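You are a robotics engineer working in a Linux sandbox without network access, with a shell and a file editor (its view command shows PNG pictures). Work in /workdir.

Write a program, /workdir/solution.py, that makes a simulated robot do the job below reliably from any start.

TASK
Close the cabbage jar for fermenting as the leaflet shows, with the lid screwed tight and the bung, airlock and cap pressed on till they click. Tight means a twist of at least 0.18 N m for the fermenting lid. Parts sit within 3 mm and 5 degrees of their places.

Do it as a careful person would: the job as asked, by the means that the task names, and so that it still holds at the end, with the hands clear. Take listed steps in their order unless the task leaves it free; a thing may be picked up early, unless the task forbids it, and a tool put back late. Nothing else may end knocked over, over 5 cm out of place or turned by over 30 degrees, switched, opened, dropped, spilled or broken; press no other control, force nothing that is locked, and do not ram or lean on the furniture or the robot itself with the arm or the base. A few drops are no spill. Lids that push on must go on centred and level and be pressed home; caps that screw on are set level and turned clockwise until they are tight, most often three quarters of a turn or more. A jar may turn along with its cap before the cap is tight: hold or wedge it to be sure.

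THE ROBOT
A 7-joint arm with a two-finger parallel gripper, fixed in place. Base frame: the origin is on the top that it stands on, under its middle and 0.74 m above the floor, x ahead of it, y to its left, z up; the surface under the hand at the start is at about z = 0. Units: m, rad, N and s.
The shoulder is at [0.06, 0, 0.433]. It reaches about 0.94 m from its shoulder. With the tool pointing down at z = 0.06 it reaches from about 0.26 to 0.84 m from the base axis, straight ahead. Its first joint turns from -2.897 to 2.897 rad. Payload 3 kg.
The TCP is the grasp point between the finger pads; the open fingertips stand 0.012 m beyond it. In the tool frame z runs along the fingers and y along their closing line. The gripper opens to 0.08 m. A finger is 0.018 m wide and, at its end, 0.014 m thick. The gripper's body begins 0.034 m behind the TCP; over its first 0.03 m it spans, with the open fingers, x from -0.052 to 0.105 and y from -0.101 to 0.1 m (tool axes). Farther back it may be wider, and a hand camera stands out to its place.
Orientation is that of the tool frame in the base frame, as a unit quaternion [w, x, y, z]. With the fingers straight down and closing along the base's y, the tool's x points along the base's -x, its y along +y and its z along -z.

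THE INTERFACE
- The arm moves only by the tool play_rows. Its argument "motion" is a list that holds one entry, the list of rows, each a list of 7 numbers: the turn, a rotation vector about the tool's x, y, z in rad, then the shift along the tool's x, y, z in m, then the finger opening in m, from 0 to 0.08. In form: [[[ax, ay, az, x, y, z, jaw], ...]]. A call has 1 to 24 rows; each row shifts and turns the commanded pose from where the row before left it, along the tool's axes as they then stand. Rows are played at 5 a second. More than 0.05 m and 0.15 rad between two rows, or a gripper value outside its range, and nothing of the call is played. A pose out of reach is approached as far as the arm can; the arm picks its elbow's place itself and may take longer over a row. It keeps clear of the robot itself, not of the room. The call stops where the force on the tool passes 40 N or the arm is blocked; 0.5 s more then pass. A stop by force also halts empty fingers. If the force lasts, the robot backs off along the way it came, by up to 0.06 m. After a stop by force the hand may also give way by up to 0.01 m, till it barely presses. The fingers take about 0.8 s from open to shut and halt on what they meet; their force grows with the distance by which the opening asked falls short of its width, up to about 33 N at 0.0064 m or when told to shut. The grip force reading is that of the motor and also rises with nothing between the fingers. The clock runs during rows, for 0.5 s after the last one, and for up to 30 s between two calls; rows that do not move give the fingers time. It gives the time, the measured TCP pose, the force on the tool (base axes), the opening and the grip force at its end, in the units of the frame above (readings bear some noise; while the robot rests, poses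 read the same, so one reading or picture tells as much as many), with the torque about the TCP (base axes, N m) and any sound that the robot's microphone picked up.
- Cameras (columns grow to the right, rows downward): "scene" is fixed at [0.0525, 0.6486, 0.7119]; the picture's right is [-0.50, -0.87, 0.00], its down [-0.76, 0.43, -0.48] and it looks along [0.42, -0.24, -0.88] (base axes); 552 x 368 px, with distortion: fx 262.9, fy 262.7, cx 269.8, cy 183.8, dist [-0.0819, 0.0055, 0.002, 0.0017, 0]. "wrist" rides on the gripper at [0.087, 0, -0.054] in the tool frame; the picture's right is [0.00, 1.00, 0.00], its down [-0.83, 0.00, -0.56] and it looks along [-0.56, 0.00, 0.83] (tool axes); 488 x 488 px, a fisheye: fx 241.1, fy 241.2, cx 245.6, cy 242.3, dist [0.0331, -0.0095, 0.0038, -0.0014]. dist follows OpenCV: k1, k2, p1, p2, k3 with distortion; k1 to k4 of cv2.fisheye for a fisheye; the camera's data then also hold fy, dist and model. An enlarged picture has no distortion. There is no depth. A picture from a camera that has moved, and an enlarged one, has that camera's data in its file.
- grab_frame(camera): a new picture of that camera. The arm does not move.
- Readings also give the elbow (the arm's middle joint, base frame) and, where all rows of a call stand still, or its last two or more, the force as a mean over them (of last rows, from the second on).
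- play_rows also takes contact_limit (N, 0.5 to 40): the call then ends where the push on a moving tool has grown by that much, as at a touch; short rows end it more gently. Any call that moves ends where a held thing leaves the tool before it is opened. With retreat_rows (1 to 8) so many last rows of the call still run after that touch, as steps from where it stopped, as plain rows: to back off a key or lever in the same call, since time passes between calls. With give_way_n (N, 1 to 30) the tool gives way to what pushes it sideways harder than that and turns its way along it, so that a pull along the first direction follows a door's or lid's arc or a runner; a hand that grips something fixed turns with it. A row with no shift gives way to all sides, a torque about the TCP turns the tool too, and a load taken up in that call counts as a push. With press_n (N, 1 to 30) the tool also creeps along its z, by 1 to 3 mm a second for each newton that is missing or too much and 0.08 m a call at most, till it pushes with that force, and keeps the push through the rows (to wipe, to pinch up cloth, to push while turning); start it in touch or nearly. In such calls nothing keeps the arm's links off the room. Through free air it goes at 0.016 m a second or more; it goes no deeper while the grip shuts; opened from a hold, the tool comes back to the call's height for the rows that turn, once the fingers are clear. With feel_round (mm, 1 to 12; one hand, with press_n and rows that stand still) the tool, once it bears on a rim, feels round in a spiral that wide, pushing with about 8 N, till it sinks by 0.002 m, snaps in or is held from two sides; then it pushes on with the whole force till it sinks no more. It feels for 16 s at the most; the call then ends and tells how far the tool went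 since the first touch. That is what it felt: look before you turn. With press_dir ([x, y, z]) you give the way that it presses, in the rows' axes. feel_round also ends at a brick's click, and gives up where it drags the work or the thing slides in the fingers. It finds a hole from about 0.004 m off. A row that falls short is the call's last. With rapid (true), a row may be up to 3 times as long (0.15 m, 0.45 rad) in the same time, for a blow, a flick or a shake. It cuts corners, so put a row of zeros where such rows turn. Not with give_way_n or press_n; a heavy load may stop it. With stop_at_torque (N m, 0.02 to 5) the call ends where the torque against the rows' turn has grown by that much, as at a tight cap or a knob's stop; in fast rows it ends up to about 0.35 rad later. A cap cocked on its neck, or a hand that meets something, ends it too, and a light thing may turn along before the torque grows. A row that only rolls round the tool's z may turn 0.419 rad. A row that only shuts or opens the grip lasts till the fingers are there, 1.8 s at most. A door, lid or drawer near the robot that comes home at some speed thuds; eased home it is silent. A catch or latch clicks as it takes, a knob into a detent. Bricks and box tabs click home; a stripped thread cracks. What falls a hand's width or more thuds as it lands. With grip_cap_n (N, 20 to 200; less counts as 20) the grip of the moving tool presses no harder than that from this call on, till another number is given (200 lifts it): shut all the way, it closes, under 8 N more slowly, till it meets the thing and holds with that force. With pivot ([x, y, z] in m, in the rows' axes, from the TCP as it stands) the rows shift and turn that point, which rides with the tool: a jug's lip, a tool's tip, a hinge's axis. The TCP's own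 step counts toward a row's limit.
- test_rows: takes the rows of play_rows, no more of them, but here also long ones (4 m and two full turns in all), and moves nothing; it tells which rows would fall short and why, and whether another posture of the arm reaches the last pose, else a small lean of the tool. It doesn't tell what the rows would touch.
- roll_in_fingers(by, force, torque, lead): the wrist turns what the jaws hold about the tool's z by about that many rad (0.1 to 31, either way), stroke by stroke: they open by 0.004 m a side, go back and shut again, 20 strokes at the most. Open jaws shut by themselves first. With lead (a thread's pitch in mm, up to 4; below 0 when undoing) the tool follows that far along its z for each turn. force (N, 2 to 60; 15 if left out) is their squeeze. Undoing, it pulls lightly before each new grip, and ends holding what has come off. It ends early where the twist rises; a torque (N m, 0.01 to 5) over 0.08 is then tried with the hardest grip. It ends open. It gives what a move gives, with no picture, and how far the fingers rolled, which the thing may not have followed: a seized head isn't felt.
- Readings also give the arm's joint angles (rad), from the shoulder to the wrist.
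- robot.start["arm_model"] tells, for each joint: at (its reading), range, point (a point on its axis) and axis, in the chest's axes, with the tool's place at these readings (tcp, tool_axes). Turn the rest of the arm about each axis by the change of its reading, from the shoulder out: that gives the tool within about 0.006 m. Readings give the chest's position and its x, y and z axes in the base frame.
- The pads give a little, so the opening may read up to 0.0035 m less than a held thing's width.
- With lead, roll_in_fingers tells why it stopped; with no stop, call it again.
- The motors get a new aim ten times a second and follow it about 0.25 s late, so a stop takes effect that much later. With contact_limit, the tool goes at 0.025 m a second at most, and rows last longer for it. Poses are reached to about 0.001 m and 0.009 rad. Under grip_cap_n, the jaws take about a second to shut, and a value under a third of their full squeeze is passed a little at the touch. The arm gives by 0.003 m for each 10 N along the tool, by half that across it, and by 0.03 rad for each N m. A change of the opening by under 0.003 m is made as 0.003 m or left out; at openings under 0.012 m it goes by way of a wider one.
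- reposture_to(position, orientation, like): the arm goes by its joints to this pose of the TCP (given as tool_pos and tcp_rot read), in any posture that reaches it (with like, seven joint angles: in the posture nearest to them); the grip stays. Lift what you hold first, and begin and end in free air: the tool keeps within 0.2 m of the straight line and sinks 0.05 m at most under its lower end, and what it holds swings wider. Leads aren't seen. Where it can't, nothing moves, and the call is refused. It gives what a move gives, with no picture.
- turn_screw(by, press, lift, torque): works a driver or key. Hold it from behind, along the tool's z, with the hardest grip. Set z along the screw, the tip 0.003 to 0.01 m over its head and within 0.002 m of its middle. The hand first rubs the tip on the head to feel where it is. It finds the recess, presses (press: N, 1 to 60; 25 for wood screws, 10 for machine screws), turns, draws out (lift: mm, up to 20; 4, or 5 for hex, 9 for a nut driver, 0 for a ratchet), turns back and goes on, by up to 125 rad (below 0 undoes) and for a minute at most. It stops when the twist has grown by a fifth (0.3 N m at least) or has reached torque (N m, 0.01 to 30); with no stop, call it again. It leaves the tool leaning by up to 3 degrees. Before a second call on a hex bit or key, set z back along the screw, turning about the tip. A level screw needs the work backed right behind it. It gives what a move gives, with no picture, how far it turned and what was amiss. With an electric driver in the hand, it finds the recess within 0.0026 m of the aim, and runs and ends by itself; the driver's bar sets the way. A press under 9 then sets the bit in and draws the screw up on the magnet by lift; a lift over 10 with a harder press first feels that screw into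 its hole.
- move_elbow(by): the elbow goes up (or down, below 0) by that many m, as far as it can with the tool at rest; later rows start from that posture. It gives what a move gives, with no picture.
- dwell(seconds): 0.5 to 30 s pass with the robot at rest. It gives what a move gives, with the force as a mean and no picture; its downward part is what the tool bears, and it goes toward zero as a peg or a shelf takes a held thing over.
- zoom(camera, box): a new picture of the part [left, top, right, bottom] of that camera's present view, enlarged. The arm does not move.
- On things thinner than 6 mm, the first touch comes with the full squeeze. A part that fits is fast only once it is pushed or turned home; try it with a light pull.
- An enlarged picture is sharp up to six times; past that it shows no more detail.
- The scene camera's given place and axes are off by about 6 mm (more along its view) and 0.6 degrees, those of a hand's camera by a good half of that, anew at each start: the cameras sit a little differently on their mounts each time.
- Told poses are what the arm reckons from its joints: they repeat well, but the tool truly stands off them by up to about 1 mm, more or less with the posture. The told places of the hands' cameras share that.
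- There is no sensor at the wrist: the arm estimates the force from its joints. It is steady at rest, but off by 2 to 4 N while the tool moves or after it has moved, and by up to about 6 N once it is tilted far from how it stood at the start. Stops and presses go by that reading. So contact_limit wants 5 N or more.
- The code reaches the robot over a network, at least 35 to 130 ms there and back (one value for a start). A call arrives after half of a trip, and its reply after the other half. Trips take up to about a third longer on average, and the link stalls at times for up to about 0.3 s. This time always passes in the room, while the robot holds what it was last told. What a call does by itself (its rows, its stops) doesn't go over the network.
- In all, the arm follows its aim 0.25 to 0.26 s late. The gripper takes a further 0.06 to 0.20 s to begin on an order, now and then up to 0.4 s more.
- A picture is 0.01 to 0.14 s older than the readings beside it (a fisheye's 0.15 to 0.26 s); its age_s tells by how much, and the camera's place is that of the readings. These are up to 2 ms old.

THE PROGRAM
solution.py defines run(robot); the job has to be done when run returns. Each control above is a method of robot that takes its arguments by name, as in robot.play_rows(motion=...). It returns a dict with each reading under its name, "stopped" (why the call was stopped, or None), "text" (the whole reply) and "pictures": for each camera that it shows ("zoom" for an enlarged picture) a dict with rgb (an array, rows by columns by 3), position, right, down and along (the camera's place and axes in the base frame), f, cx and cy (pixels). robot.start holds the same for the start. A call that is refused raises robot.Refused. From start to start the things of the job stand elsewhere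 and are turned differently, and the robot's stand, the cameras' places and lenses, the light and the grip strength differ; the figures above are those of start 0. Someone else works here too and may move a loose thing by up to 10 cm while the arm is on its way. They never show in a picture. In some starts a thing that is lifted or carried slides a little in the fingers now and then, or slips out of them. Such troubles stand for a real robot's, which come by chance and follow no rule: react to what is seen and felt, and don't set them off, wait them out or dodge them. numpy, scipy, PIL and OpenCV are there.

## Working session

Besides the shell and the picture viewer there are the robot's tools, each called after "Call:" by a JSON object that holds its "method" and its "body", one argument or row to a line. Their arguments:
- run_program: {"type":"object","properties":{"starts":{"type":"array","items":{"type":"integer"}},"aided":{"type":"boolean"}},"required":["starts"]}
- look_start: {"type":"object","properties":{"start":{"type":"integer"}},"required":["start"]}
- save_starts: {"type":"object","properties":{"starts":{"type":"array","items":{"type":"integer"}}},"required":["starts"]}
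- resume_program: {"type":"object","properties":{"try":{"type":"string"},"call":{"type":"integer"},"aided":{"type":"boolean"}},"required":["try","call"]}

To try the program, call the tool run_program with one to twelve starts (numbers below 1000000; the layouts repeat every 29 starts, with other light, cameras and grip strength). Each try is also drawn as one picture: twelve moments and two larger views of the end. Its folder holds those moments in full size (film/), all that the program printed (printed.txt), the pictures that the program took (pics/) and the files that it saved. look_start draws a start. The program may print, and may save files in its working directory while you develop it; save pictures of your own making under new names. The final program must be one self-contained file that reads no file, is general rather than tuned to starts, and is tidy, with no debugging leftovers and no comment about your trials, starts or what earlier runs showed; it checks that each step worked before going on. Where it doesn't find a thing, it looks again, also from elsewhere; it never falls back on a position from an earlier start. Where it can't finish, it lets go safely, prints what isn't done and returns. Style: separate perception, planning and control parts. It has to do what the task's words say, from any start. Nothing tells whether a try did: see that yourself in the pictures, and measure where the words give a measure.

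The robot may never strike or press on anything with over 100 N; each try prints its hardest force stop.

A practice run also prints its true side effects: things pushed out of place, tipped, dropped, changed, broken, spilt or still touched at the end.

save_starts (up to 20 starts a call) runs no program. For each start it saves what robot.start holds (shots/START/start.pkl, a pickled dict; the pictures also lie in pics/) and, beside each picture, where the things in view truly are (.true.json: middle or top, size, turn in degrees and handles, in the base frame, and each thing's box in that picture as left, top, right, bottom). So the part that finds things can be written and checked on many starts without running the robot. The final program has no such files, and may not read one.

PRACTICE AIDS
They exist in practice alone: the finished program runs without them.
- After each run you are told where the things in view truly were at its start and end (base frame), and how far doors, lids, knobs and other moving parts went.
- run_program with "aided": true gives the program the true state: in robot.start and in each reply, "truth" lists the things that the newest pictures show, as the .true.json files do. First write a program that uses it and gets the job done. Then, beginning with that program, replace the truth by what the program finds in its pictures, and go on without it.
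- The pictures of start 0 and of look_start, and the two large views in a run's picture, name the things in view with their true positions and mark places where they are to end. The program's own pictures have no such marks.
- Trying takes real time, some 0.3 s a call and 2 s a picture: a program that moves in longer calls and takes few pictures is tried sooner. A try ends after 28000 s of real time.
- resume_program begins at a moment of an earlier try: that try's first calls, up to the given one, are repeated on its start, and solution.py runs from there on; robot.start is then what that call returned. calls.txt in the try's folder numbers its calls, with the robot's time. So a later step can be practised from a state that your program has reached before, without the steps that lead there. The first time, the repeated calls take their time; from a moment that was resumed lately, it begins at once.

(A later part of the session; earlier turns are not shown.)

```bash
cd /workdir; cat src/31_plan.py
```

```text
@dataclass
class Route:
    """A way down to a goal at one orientation: from top, at carrying height, by way of near."""
    goal: Pose
    lead: np.ndarray            # from the goal to near
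    opening: float              # of the fingers
    cost: float = 0.0
    twist: float = 0.0          # the hand can turn this far clockwise about the upright at the goal
    direct: bool = True         # a part taken this way can go on the jar without a new grip
    aside: float = 0.0          # the hand stands this far off the part; the fingers slide it over as they shut
    gap: float = 0.0            # between the hand at the goal and the nearest obstacle
    rise: np.ndarray = None     # from near to top
    path: np.ndarray = None     # the joint angles at each of the stations

    @property
    def near(self):
        return self.goal + self.lead

    def stations(self):
        """Poses along the way, from the far end of the twist up to the top."""
        angles = np.linspace(self.twist, 0, 1 + int(2.2 * abs(self.twist)))[:-1]
        return ([self.goal.turned(-Z * angle) for angle in angles]
                + [self.goal + self.lead * share for share in (0, 0.33, 0.67, 1)]
                + [self.near + self.rise * share for share in (0.15, 0.3, 0.5, 0.75, 1)])


@functools.lru_cache
def hand_points(opening):
    return np.concatenate([solid.skin(0.012) for solid in HAND_BODY]
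                          + [solid.skin(0.005) for solid in fingers(opening)])


def load_points(part, hold):
    """Points on a held part, in the tool frame; hold is the tool's pose in the part's frame."""
    return hold.local(np.concatenate([solid.skin(0.008) for solid in part.shape.solids]))


def clearance(points, solids):
    """The least distance from some points to some solids, counted up to 0.05."""
    middle = (points.min(0) + points.max(0)) / 2
    reach = norm(points - middle).max() + 0.05
    return min([0.05] + [solid.distance(points).min() for solid in solids if solid.distance(middle) < reach])


def sieve(routes, solids, most=4000):
    """Drops the routes at whose goal the hand plainly lies in a solid, and thins out the rest if they are many."""
    places = np.reshape([route.goal.p for route in routes], (-1, 3))
    axes = np.reshape([route.goal.R for route in routes], (-1, 3, 3))
    alive = np.arange(len(routes))
    for point in np.concatenate([solid.skin(0.035) for solid in HAND_BODY]):
        alive = alive[distance(solids, places[alive] + axes[alive] @ point) > 0]
    return [routes[i] for i in alive[::1 + len(alive) // most]]


def slant_of(hold):
    """The tilt of the hand on a part that stands upright; positive with the camera lifted."""
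    return np.arctan2(hold.R[2, 0], -hold.R[2, 2])


def fingertip_drop(tilt):
    return 0.012 * np.cos(tilt) + 0.009 * abs(np.sin(tilt))


def hand_drop(tilt):
    """How far below the TCP the lowest point of the tilted hand is."""
    x, _, z = hand_points(0.08).T
    return (np.multiply.outer(np.cos(tilt), z) - np.multiply.outer(np.sin(tilt), x)).max(-1)


YAWS = np.arange(24) * np.pi / 12
TILTS = (0.0, 0.1, -0.1, 0.2, -0.2, 0.3, -0.3, 0.4, -0.4, 0.52, -0.52, 0.7, -0.7, 0.85, 1.0)
RELEASE_TILTS = np.arange(-0.7, 1.49, 0.02)
# The lowest heights of the TCP at which both hand and wrist stay off the table.
RELEASE_HEIGHTS = np.maximum(hand_drop(RELEASE_TILTS) + 0.003, 0.072 - WRIST * np.cos(RELEASE_TILTS))


def grip_height(part, tilt):
    """How far above the foot of an upright part the TCP takes it."""
    return max(part.grip, part.floor + fingertip_drop(tilt) + 0.001)


@functools.lru_cache
def standing_grips(part):
    """Grips on an upright part: the tool's pose in the part's frame, the opening on the way, and a cost."""
    return [(Pose(R=turn(Z * yaw)) @ Pose((0, offset, grip_height(part, tilt)), hand_down(0.0, tilt)),
             part.width + 0.016, 0.8 * abs(tilt))
            for yaw, tilt, offset in itertools.product(YAWS, TILTS, {part.offset, -part.offset})]


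@functools.lru_cache
def skirt_grips(part):
    """The same for a part that lies open side up: one finger goes in, and the hand leans along the wall."""
    return [(Pose(0.002 * Z, turn(Z * yaw) @ turn(Y * np.pi))
             @ Pose(side * Y * (part.radius - part.skirt / 2), hand_down(0.0, tilt)), part.skirt + 0.016, 0.0)
            for yaw, tilt, side in itertools.product(YAWS, (-0.78, -0.7, -0.64, -0.58, -0.3, 0, 0.4), (1, -1))]


@functools.lru_cache
def any_grips(part, lean, fine=False):
    """The same for a part at any lean; best across its axis, else askew. The fine choice is for tight corners."""
    yaws = np.arange(72) * np.pi / 36 if fine else YAWS
    tilts = np.arange(-0.5, 1.35, 0.1) if fine else (-0.52, -0.43, -0.35, -0.18, 0, 0.18, 0.35, 0.6, 0.7, 0.8, 0.9, 1)
    pose, grips = part.resting(np.zeros(3), lean), []
    skin = pose @ np.concatenate([solid.skin(0.002) for solid in part.shape.solids])
    heights = (part.grip, 0.67 * part.height, 0.5 * part.height, 0.15 * part.height)
    shifts = (0, 0.004, -0.004) if fine else (0,)
    for yaw, tilt, along, shift, offset in itertools.product(yaws, tilts, heights, shifts, {part.offset, -part.offset}):
        skew = abs(np.sin(yaw) * np.sin(lean))
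        if skew > 0.1 and (tilt > 0.65 or along == part.grip) and not fine:
            continue
        tool = Pose(pose @ (Z * along) + shift * heading(yaw), hand_down(yaw, tilt)) @ Pose(Y * offset)
        lowest = hand_drop(tilt) + 0.0035 + 0.021 * (part is AIRLOCK and skew > 0.9)
        tool = tool.at_height(max(tool.p[2], lowest))
        x, y, z = tool.local(skin).T
        between = y[(abs(x) < 0.01) & (z < 0.013) & (abs(y) < 0.05)]
        on_pads = y[(abs(x) < 0.008) & (abs(z) < 0.007) & (abs(y) < 0.05)]
        if len(on_pads) and 0.9 * part.width < np.ptp(between) < min(0.071, np.ptp(on_pads) / 0.85 + 0.001):
            cost = 0.4 * abs(tilt) + 2.5 * skew ** 2 + 20 * abs(along - 0.65 * part.height) + 80 * abs(shift)
            grips.append((pose.inverse() @ tool @ Pose(Y * (between.min() + between.max()) / 2),
                          round(min(np.ptp(between) + 0.015, 0.08), 3), cost + 4 * part.thinness(along)))
    return grips


@dataclass
class Release:
    """How a held part is let go on the table."""
    rank: int       # of the rest that it then takes, among the part's rests
    risk: float     # 0 if it is set right into that rest, 1 if it only just falls into it
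    tilt: float     # of the hand
    height: float   # of the TCP


def best_release(part, hold):
    """The release that brings a held part into the best rest that the tilt of the hand allows."""
    up = np.stack([np.sin(RELEASE_TILTS), 0 * RELEASE_TILTS, -np.cos(RELEASE_TILTS)], 1)
    held = hold.inverse()
    leans = np.arccos(np.clip(up @ held.axis, -1, 1))
    touching = part.foot_height(leans) - up @ held.p
    heights = np.maximum(touching, RELEASE_HEIGHTS)
    for rank, (lean, tolerance) in enumerate(part.rests):
        risks = (abs(leans - lean) / tolerance) ** 2 + ((heights - touching) / part.fall) ** 2
        i = (risks + 0.01 * abs(RELEASE_TILTS)).argmin()
        if risks[i] < 1 or rank == len(part.rests) - 1:
            return Release(rank, risks[i], RELEASE_TILTS[i], heights[i])


def turns_over(part, hold):
    """Whether this is a grip on the skirt by which an upturned part can be tipped on to its foot."""
    return part.shows_skirt(Pose(R=hold.R @ hand_down(0.0))) and best_release(part, hold).rank == 0


def settled(part, pose):
    """The pose that a part comes to rest in when it is let go."""
    lean, _ = min(part.rests, key=lambda rest: abs(pose.lean - rest[0]) / rest[1])
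    return part.resting(flat(part.middle(pose)), lean, bearing(pose.axis) * (not is_round(lean)))


class Planner:
    """Chooses how the hand gets to things without touching anything else."""

    CARRY_HEIGHT = 0.33    # clears everything on the table
    CLUTTER_HEIGHT = 0.14  # only the leaflet and the jar stand higher
    LEAST_GAP = 0.002
    SHOULDER_ROOM = 0.285  # the wrist stays this far from the shoulder
    NEW_GRIP_COST = 2.5
    ARM_SHAPES = ((0, 0), (0.7, 0), (-0.7, 0), (0, 2.4), (0, -2.4))  # swivel of the elbow, flip of the wrist

    def __init__(self, kinematics, world):
        self.kinematics, self.world = kinematics, world
        self.jar_routes = {}  # the best route to the jar for each kind of hold
        self.mishaps = []  # goals of routes on which something went wrong

    def routes(self, wishes, avoid, graze=(), load=np.zeros((0, 3))):
        """Yields the routes among wishes that the arm can take, best first.

        Hand and load keep well clear of the solids in avoid; the hand may pass close to graze.
        """
        doubt, passed = self.world.table.doubt_reader(), []
        for route in wishes:
            points = route.goal @ hand_points(route.opening)
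            if points[:, 2].min() < self.LEAST_GAP or clearance(points, graze) < self.LEAST_GAP / 2:
                continue
            route.gap = clearance(points, avoid)
            if route.gap >= self.LEAST_GAP:
                route.cost += 0.016 / (route.gap + 0.003) + 6 * doubt(points).mean()
                route.cost += sum(np.all(np.less(route.goal.gap(goal), (0.04, 0.6))) for goal in self.mishaps)
                passed += self._rises(route, np.r_[hand_points(route.opening), load])
        waiting = []
        for route in self._reachable(passed):
            while waiting and waiting[0].cost <= route.cost:
                yield waiting.pop(0)
            hand, solids = hand_points(route.opening), [*avoid, *graze]
            if self._arm_gap(route.path, solids) <= 0 or any(
                    clearance(pose @ np.r_[hand, load], avoid) < self.LEAST_GAP
                    or clearance(pose @ hand, graze) < self.LEAST_GAP / 2 for pose in route.stations()):
                continue
            route.path = self.kinematics.retraced(route.stations(), route.path)
            gap = 0 if route.path is None else self._arm_gap(route.path, solids)
            if gap > 0:
                route.cost += 200 * max(0, 0.01 - gap)
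                route.cost += 60 * max(0, -self._arm_gap(self.kinematics.drifted(route.path), STAND))
                bisect.insort(waiting, route, key=lambda route: route.cost)
        yield from waiting

    def _rises(self, route, points):
        """The route with its ways up to carrying height, out or in to where the wrist is at ease."""
        lift = self.CARRY_HEIGHT - (route.near @ points)[:, 2].min()
        if lift <= 0:
            return [replace(route, rise=np.zeros(3))]
        wrist = flat(route.near.p - WRIST * route.near.axis - self.kinematics.foot)
        shift = np.clip(norm(wrist), 0.345, 0.74) - norm(wrist)
        ways = [(1, 0)] + [(1.8, 0), (2.2, 0.8), (2.2, -0.8)] * bool(shift > 0.03)
        return [replace(route, cost=route.cost + 0.2 * (stretch - 1),
                        rise=Z * lift + stretch * shift * heading(bearing(wrist) + swing)) for stretch, swing in ways]

    def _reachable(self, routes):
        """The routes that some posture can follow all the way, best first."""
        if not routes:
            return []
        swivels, flips = np.repeat(self.ARM_SHAPES, len(routes), 0).T
        chains, found = [route.stations() for route in routes] * len(self.ARM_SHAPES), []
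        seeds = self.kinematics.seeds([poses[0] for poses in chains], swivels, flips)
        for i, postures in self.kinematics.follow(chains, seeds).items():
            route, path = routes[i % len(routes)], self.kinematics.facing_forward(postures)
            slack = self.kinematics.slack(path).min()
            if slack > 0.03:
                cost = route.cost + 0.06 / min(slack, 0.5) + 0.4 * abs(path[:, 2]).max()
                cost += 3 * self.kinematics.winds_up(path) + 2 * bool(flips[i])
                found.append(replace(route, cost=cost, path=path))
        return sorted(found, key=lambda route: route.cost)

    def _arm_gap(self, postures, solids):
        """How far the elbow, forearm and wrist keep from some solids, the table and the shoulder."""
        joints, axes, tcp, tool = self.kinematics.chain(postures)
        elbow, wrist, flange = joints[:, 3], joints[:, 4], joints[:, 6]
        solids = [solid for solid in solids if solid not in PEDESTAL]
        balls = [(elbow + share * (wrist - elbow), 0.085) for share in (0.25, 0.5, 0.75, 1)]
        balls += [(joints[:, 2], 0.11), (elbow, 0.11)]
        balls += [(wrist + 0.085 * axes[:, 5] - back * axes[:, 4], 0.068) for back in (0, 0.1)]
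        balls += [(flange - back * axes[:, 6], 0.055) for back in (0.06, 0.12)]
        gaps = [np.minimum(distance(solids, centres), centres[:, 2]).min() - radius for centres, radius in balls]
        return min(*gaps, norm(tcp - WRIST * tool[:, :, 2] - joints[:, 0]).min() - self.SHOULDER_ROOM)

    def _gaps(self, posture, points):
        """The room around some points of the tool, and that around the arm."""
        points, solids = self.kinematics.pose(posture) @ points, self.world.screens()
        room = min(clearance(points, solids), points[:, 2].min() - self.CLUTTER_HEIGHT)
        return np.array([room, self._arm_gap(posture, solids)])

    def _passes(self, start, end, points, needed):
        """Whether the needed gaps are kept on the way from one posture to another."""
        way = np.linspace(start, end, 3 + int(abs(end - start).max() / 0.06))
        return all((self._gaps(q, points) > needed).all() for first in range(4) for q in way[first::4])

    def crossing(self, old, new, points):
        """The lowest stations of two routes between which the hand can swing over directly, counted from the top."""
        exits, entries = ([k for k in range(-5, 0) if self._gaps(route.path[k], points)[0] > 0.045]
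                          for route in (old, new))
        pairs = sorted(itertools.product(exits, entries),
                       key=lambda pair: old.stations()[pair[0]].p[2] + new.stations()[pair[1]].p[2])
        return next(((i, k) for i, k in pairs if self._passes(old.path[i], new.path[k], points, (0.038, 0))), (-1, -1))

    def _ways(self, start, end):
        """Chains of postures from one to another: straight, over a higher or wider point, or with the arm unfolded."""
        yield start, end
        here, middle, there = (self.kinematics.pose(q) for q in np.linspace(start, end, 3))
        height, outward = max(here.p[2], there.p[2]), unit(flat(middle.p - self.kinematics.foot))
        vias = [(middle.at_height(height + lift) + outward * shift, (start + end) / 2)
                for lift, shift in ((0.04, 0), (0.04, 0.1), (0.04, -0.1), (0.14, 0.05), (0.1, 0.2))]
        for pose, seed in vias + [(here.at_height(height), start)]:
            via, reached = self.kinematics.solve(pose.p, pose.R, seed)
            if reached[0]:
                yield start, via[0], end
        for swing in (0, 0.6, -0.6):
            yield start, self.kinematics.unfolded(start, swing), self.kinematics.unfolded(end, swing), end

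    def transit(self, start, end, points):
        """Hops (pose, posture) from one posture to another that keep the arm and points of the tool clear."""
        gaps = np.min([(0.045, 0.01), self._gaps(start, points), self._gaps(end, points)], 0)
        needed = np.minimum(gaps, 0.7 * gaps) - (0, 0.015)
        for way in self._ways(start, end):
            legs = list(zip(way, way[1:]))
            if all(self._passes(*leg, points, needed) for leg in legs):
                hops = [q for a, b in legs for q in np.linspace(a, b, 2 + int(abs(b - a)[:6].max() / 1.1))[1:]]
                return [(self.kinematics.pose(q), q) for q in hops]
        return None

    def _outlooks(self, wishes):
        """Routes to poses from which to take a picture, given as (pose, cost)."""
        routes = [Route(pose, np.zeros(3), 0.08, cost) for pose, cost in wishes]
        return self.routes(routes, self.world.obstacles() + self.world.jar())

    def over_table(self, azimuth, radius, inward=False):
        """Outlooks over a stretch of the table, looking away from the robot or back at it."""
        yaw, tilt = (azimuth + 0.5, -0.1) if inward else (azimuth + np.pi, 0.22)
        place = self.kinematics.foot + Z * 0.4
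        return self._outlooks([(Pose(place + heading(azimuth) * (radius + shift), hand_down(yaw + swing, tilt)),
                                10 * abs(shift) + abs(swing))
                               for shift in (0, 0.08, -0.06) for swing in (0, -1.0)])

    def over_jar(self, side):
        """Outlooks that see the jar across a corner of its holder; side counts quarter turns."""
        away = flat(self.world.holder.p - self.kinematics.foot)
        corner = bearing(self.world.holder.R[:, 0]) + np.pi / 4
        corner += np.pi / 2 * np.round(wrap(bearing(-away) + 0.1 - corner) / (np.pi / 2))
        place = self.world.holder.p + Z * (self.CARRY_HEIGHT + 0.013)
        return self._outlooks([(Pose(place + unit(away) * shift, hand_down(corner + side * np.pi / 2)), 12 * shift)
                               for shift in np.arange(0, 0.17, 0.02)])

    def to_jar(self, part, hold):
        """Routes that bring a held part to its seat."""
        seat = self.world.seat(part) + Z * part.drop
        lead = Z * (part.mouth + 0.016 - seat.p[2])
        for twist in part.twist:
            wishes = [Route(seat @ Pose(R=turn(Z * yaw)) @ hold, lead, part.width + part.ease, twist=twist)
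                      for yaw in YAWS]
            yield from self.routes(wishes, self.world.obstacles(but=part), self.world.jar(), load_points(part, hold))

    def to_part(self, part, pose, regrips=np.inf):
        """Routes to grip a loose part, best those that let it go straight on the jar.
        Grips that would need more than the given number of new grips are left out."""
        grips = (standing_grips(part) if pose.lean < 0.7 else skirt_grips(part) if part.shows_skirt(pose)
                 else any_grips(part, round(pose.lean, 3)))
        rated = [(grip, self._hold_cost(part, grip[0])) for grip in grips]
        rated = [entry for entry in rated if entry[1] < self.NEW_GRIP_COST * (regrips + 1)]
        for route in self._to_grips(part, pose, rated):
            hold = pose.inverse() @ route.goal
            if not turns_over(part, hold) or self.turning_over(part, hold, route.path[3]):
                yield route

    def to_cornered(self, part, pose):
        """Routes to any grip that gets a part out of a tight corner, if need be with the hand off to one side."""
        rated = [(grip, self._regrip_cost(part, grip[0])) for grip in any_grips(part, round(pose.lean, 3), fine=True)]
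        yield from self._to_grips(part, pose, rated, sides=(0, 0.5, -0.5, 1, -1))

    def _to_grips(self, part, pose, rated_grips, sides=(0,)):
        avoid, graze, wishes = self.world.obstacles(but=part), part.shape.at(pose), []
        (graze if part.spot(pose)[2] > 0.12 else avoid).extend(self.world.jar())
        for ((hold, opening, cost), hold_cost), side in itertools.product(rated_grips, sides):
            aside = side * (0.088 - opening) / 2
            goal, opening = pose @ hold @ Pose(Y * aside), round(min(opening + 2 * abs(aside), 0.08), 3)
            wishes.append(Route(goal, -0.055 * goal.axis, opening, cost + hold_cost + 50 * abs(aside),
                                direct=hold_cost < self.NEW_GRIP_COST, aside=aside))
        wishes, screens = sieve(wishes, avoid), self.world.screens()
        for route in wishes:
            route.cost += 1.5 * any(solid.hides(part.middle(pose), route.near @ CAMERA.p) for solid in screens)
        return self.routes(wishes, avoid, graze)

    @staticmethod
    def _kind(part, hold):
        return part, round(slant_of(hold), 2), *(hold.p @ hold.R * (1, 0, 1)).round(3)

    def rule_out(self, part, hold):
        """Notes that the arm found no way to the jar with this kind of hold."""
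        self.jar_routes[self._kind(part, hold)] = None

    def _hold_cost(self, part, hold):
        """How awkward it is to get a part on the jar when it is held this way."""
        off_best = abs(slant_of(hold) - part.slant)
        if abs(hold.R[2, 1]) < 0.05 and off_best < (0.25 if part.slant else 0.45) and hold.p[2] > part.grip - 0.002:
            kind = self._kind(part, hold)
            if kind not in self.jar_routes:
                self.jar_routes[kind] = next(self.to_jar(part, hold), None)
            if self.jar_routes[kind]:
                return min(4 * off_best + 0.5 * self.jar_routes[kind].cost, self.NEW_GRIP_COST - 0.5)
        return self._regrip_cost(part, hold)

    def _regrip_cost(self, part, hold):
        release = best_release(part, hold)
        return self.NEW_GRIP_COST * (1 + release.rank + 0.8 * release.risk)

    def to_fitted(self, part, pose):
        """Routes to take a new grip from above on a part that stands on the jar."""
        lead = Z * max(0.045, part.mouth + 0.016 - part.seat)
        for twist in part.twist:
            wishes = [Route(pose @ hold, lead, part.width + part.ease, 5 * cost, twist)
                      for hold, _, cost in standing_grips(part) if hold.lean > np.pi - 0.45]
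            yield from self.routes(wishes, self.world.obstacles(but=part), self.world.jar())

    def turning_over(self, part, hold, posture):
        """How a held part is turned over where it is, low above the table; None if there is no room for that.

        Gives the poses of the swing, those of a retreat on which the sinking fingertips let the part
        slide off them, and the route by which the hand then leaves.
        """
        start, release, hand = self.kinematics.pose(posture), best_release(part, hold), hand_points(0.04)
        laden, solids = np.r_[hand, load_points(part, hold)], self.world.obstacles(but=part) + self.world.jar()
        yaw, backs = bearing(start.R[:, 0]), np.linspace(0.015, 0.12, 8)
        goal = Pose(start.at_height(release.height).p, hand_down(yaw, release.tilt))
        swing = [start.towards(goal, share) for share in np.linspace(0, 1, 23)[1:]]
        swing = [pose + Z * max(0.0, 0.012 - (pose @ laden)[:, 2].min()) for pose in swing]
        retreat = [Pose(flat(goal.p) - back * heading(yaw) + Z * (hand_drop(tilt) + 0.005), hand_down(yaw, tilt))
                   for back, tilt in zip(backs, np.interp(backs, (0, 0.075), (release.tilt, 0.8)))]
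        route = self._rises(Route(retreat[-1], 0.04 * Z, 0.04), hand)[0]
        path = self.kinematics.follow([swing + retreat + route.stations()], posture).get(0)
        if path is None or self.kinematics.overbent(path) or self._arm_gap(path, solids) < 0:
            return None
        swept = [pose @ laden for pose in swing] + [pose @ hand for pose in retreat + route.stations()]
        doubt = self.world.table.doubt_reader()(goal @ hand).mean()
        if doubt > 0.3 or min(clearance(points, solids) for points in swept) < 0.012:
            return None
        return swing, retreat, replace(route, path=path[len(swing + retreat):])

    def to_table(self, part, hold, opening):
        """Routes that set a held part down on bare wood, as nearly upright as can be,
        at a place where it can then be gripped better."""
        release, others = best_release(part, hold), self.world.obstacles(but=part) + self.world.jar()
        spots = np.array([flat(self.world.holder.p) + reach * heading(yaw)
                          for reach in (0.17, 0.22, 0.27, 0.32) for yaw in YAWS])
        room = np.minimum(self.world.table.room(spots) + 0.03, distance(others, spots + Z * 0.02))
        costs = 8 * abs(norm(spots - self.kinematics.foot) - 0.5) - 20 * np.minimum(room, 0.14)
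        for spot in spots[[i for i in np.argsort(costs) if room[i] > part.radius + 0.04][:6]]:
            goals = [Pose(spot + Z * release.height, hand_down(yaw, release.tilt)) for yaw in YAWS]
            goals = [goal + flat(spot - part.middle(goal @ hold.inverse())) for goal in goals]
            wishes, found = [Route(goal, 0.015 * Z - 0.04 * goal.axis, opening) for goal in goals], []
            for route in self.routes(wishes, others, (), load_points(part, hold)):
                rest = settled(part, route.goal @ hold.inverse())
                if all(route.goal is not other.goal for other, _ in found):
                    found.append((route, next(self.to_part(part, rest, release.rank), None)))
                if is_round(rest.lean):
                    break
            found = [(route.cost + again.cost, route) for route, again in found if again]
            yield from (route for _, route in sorted(found, key=lambda entry: entry[0])[:3])
```

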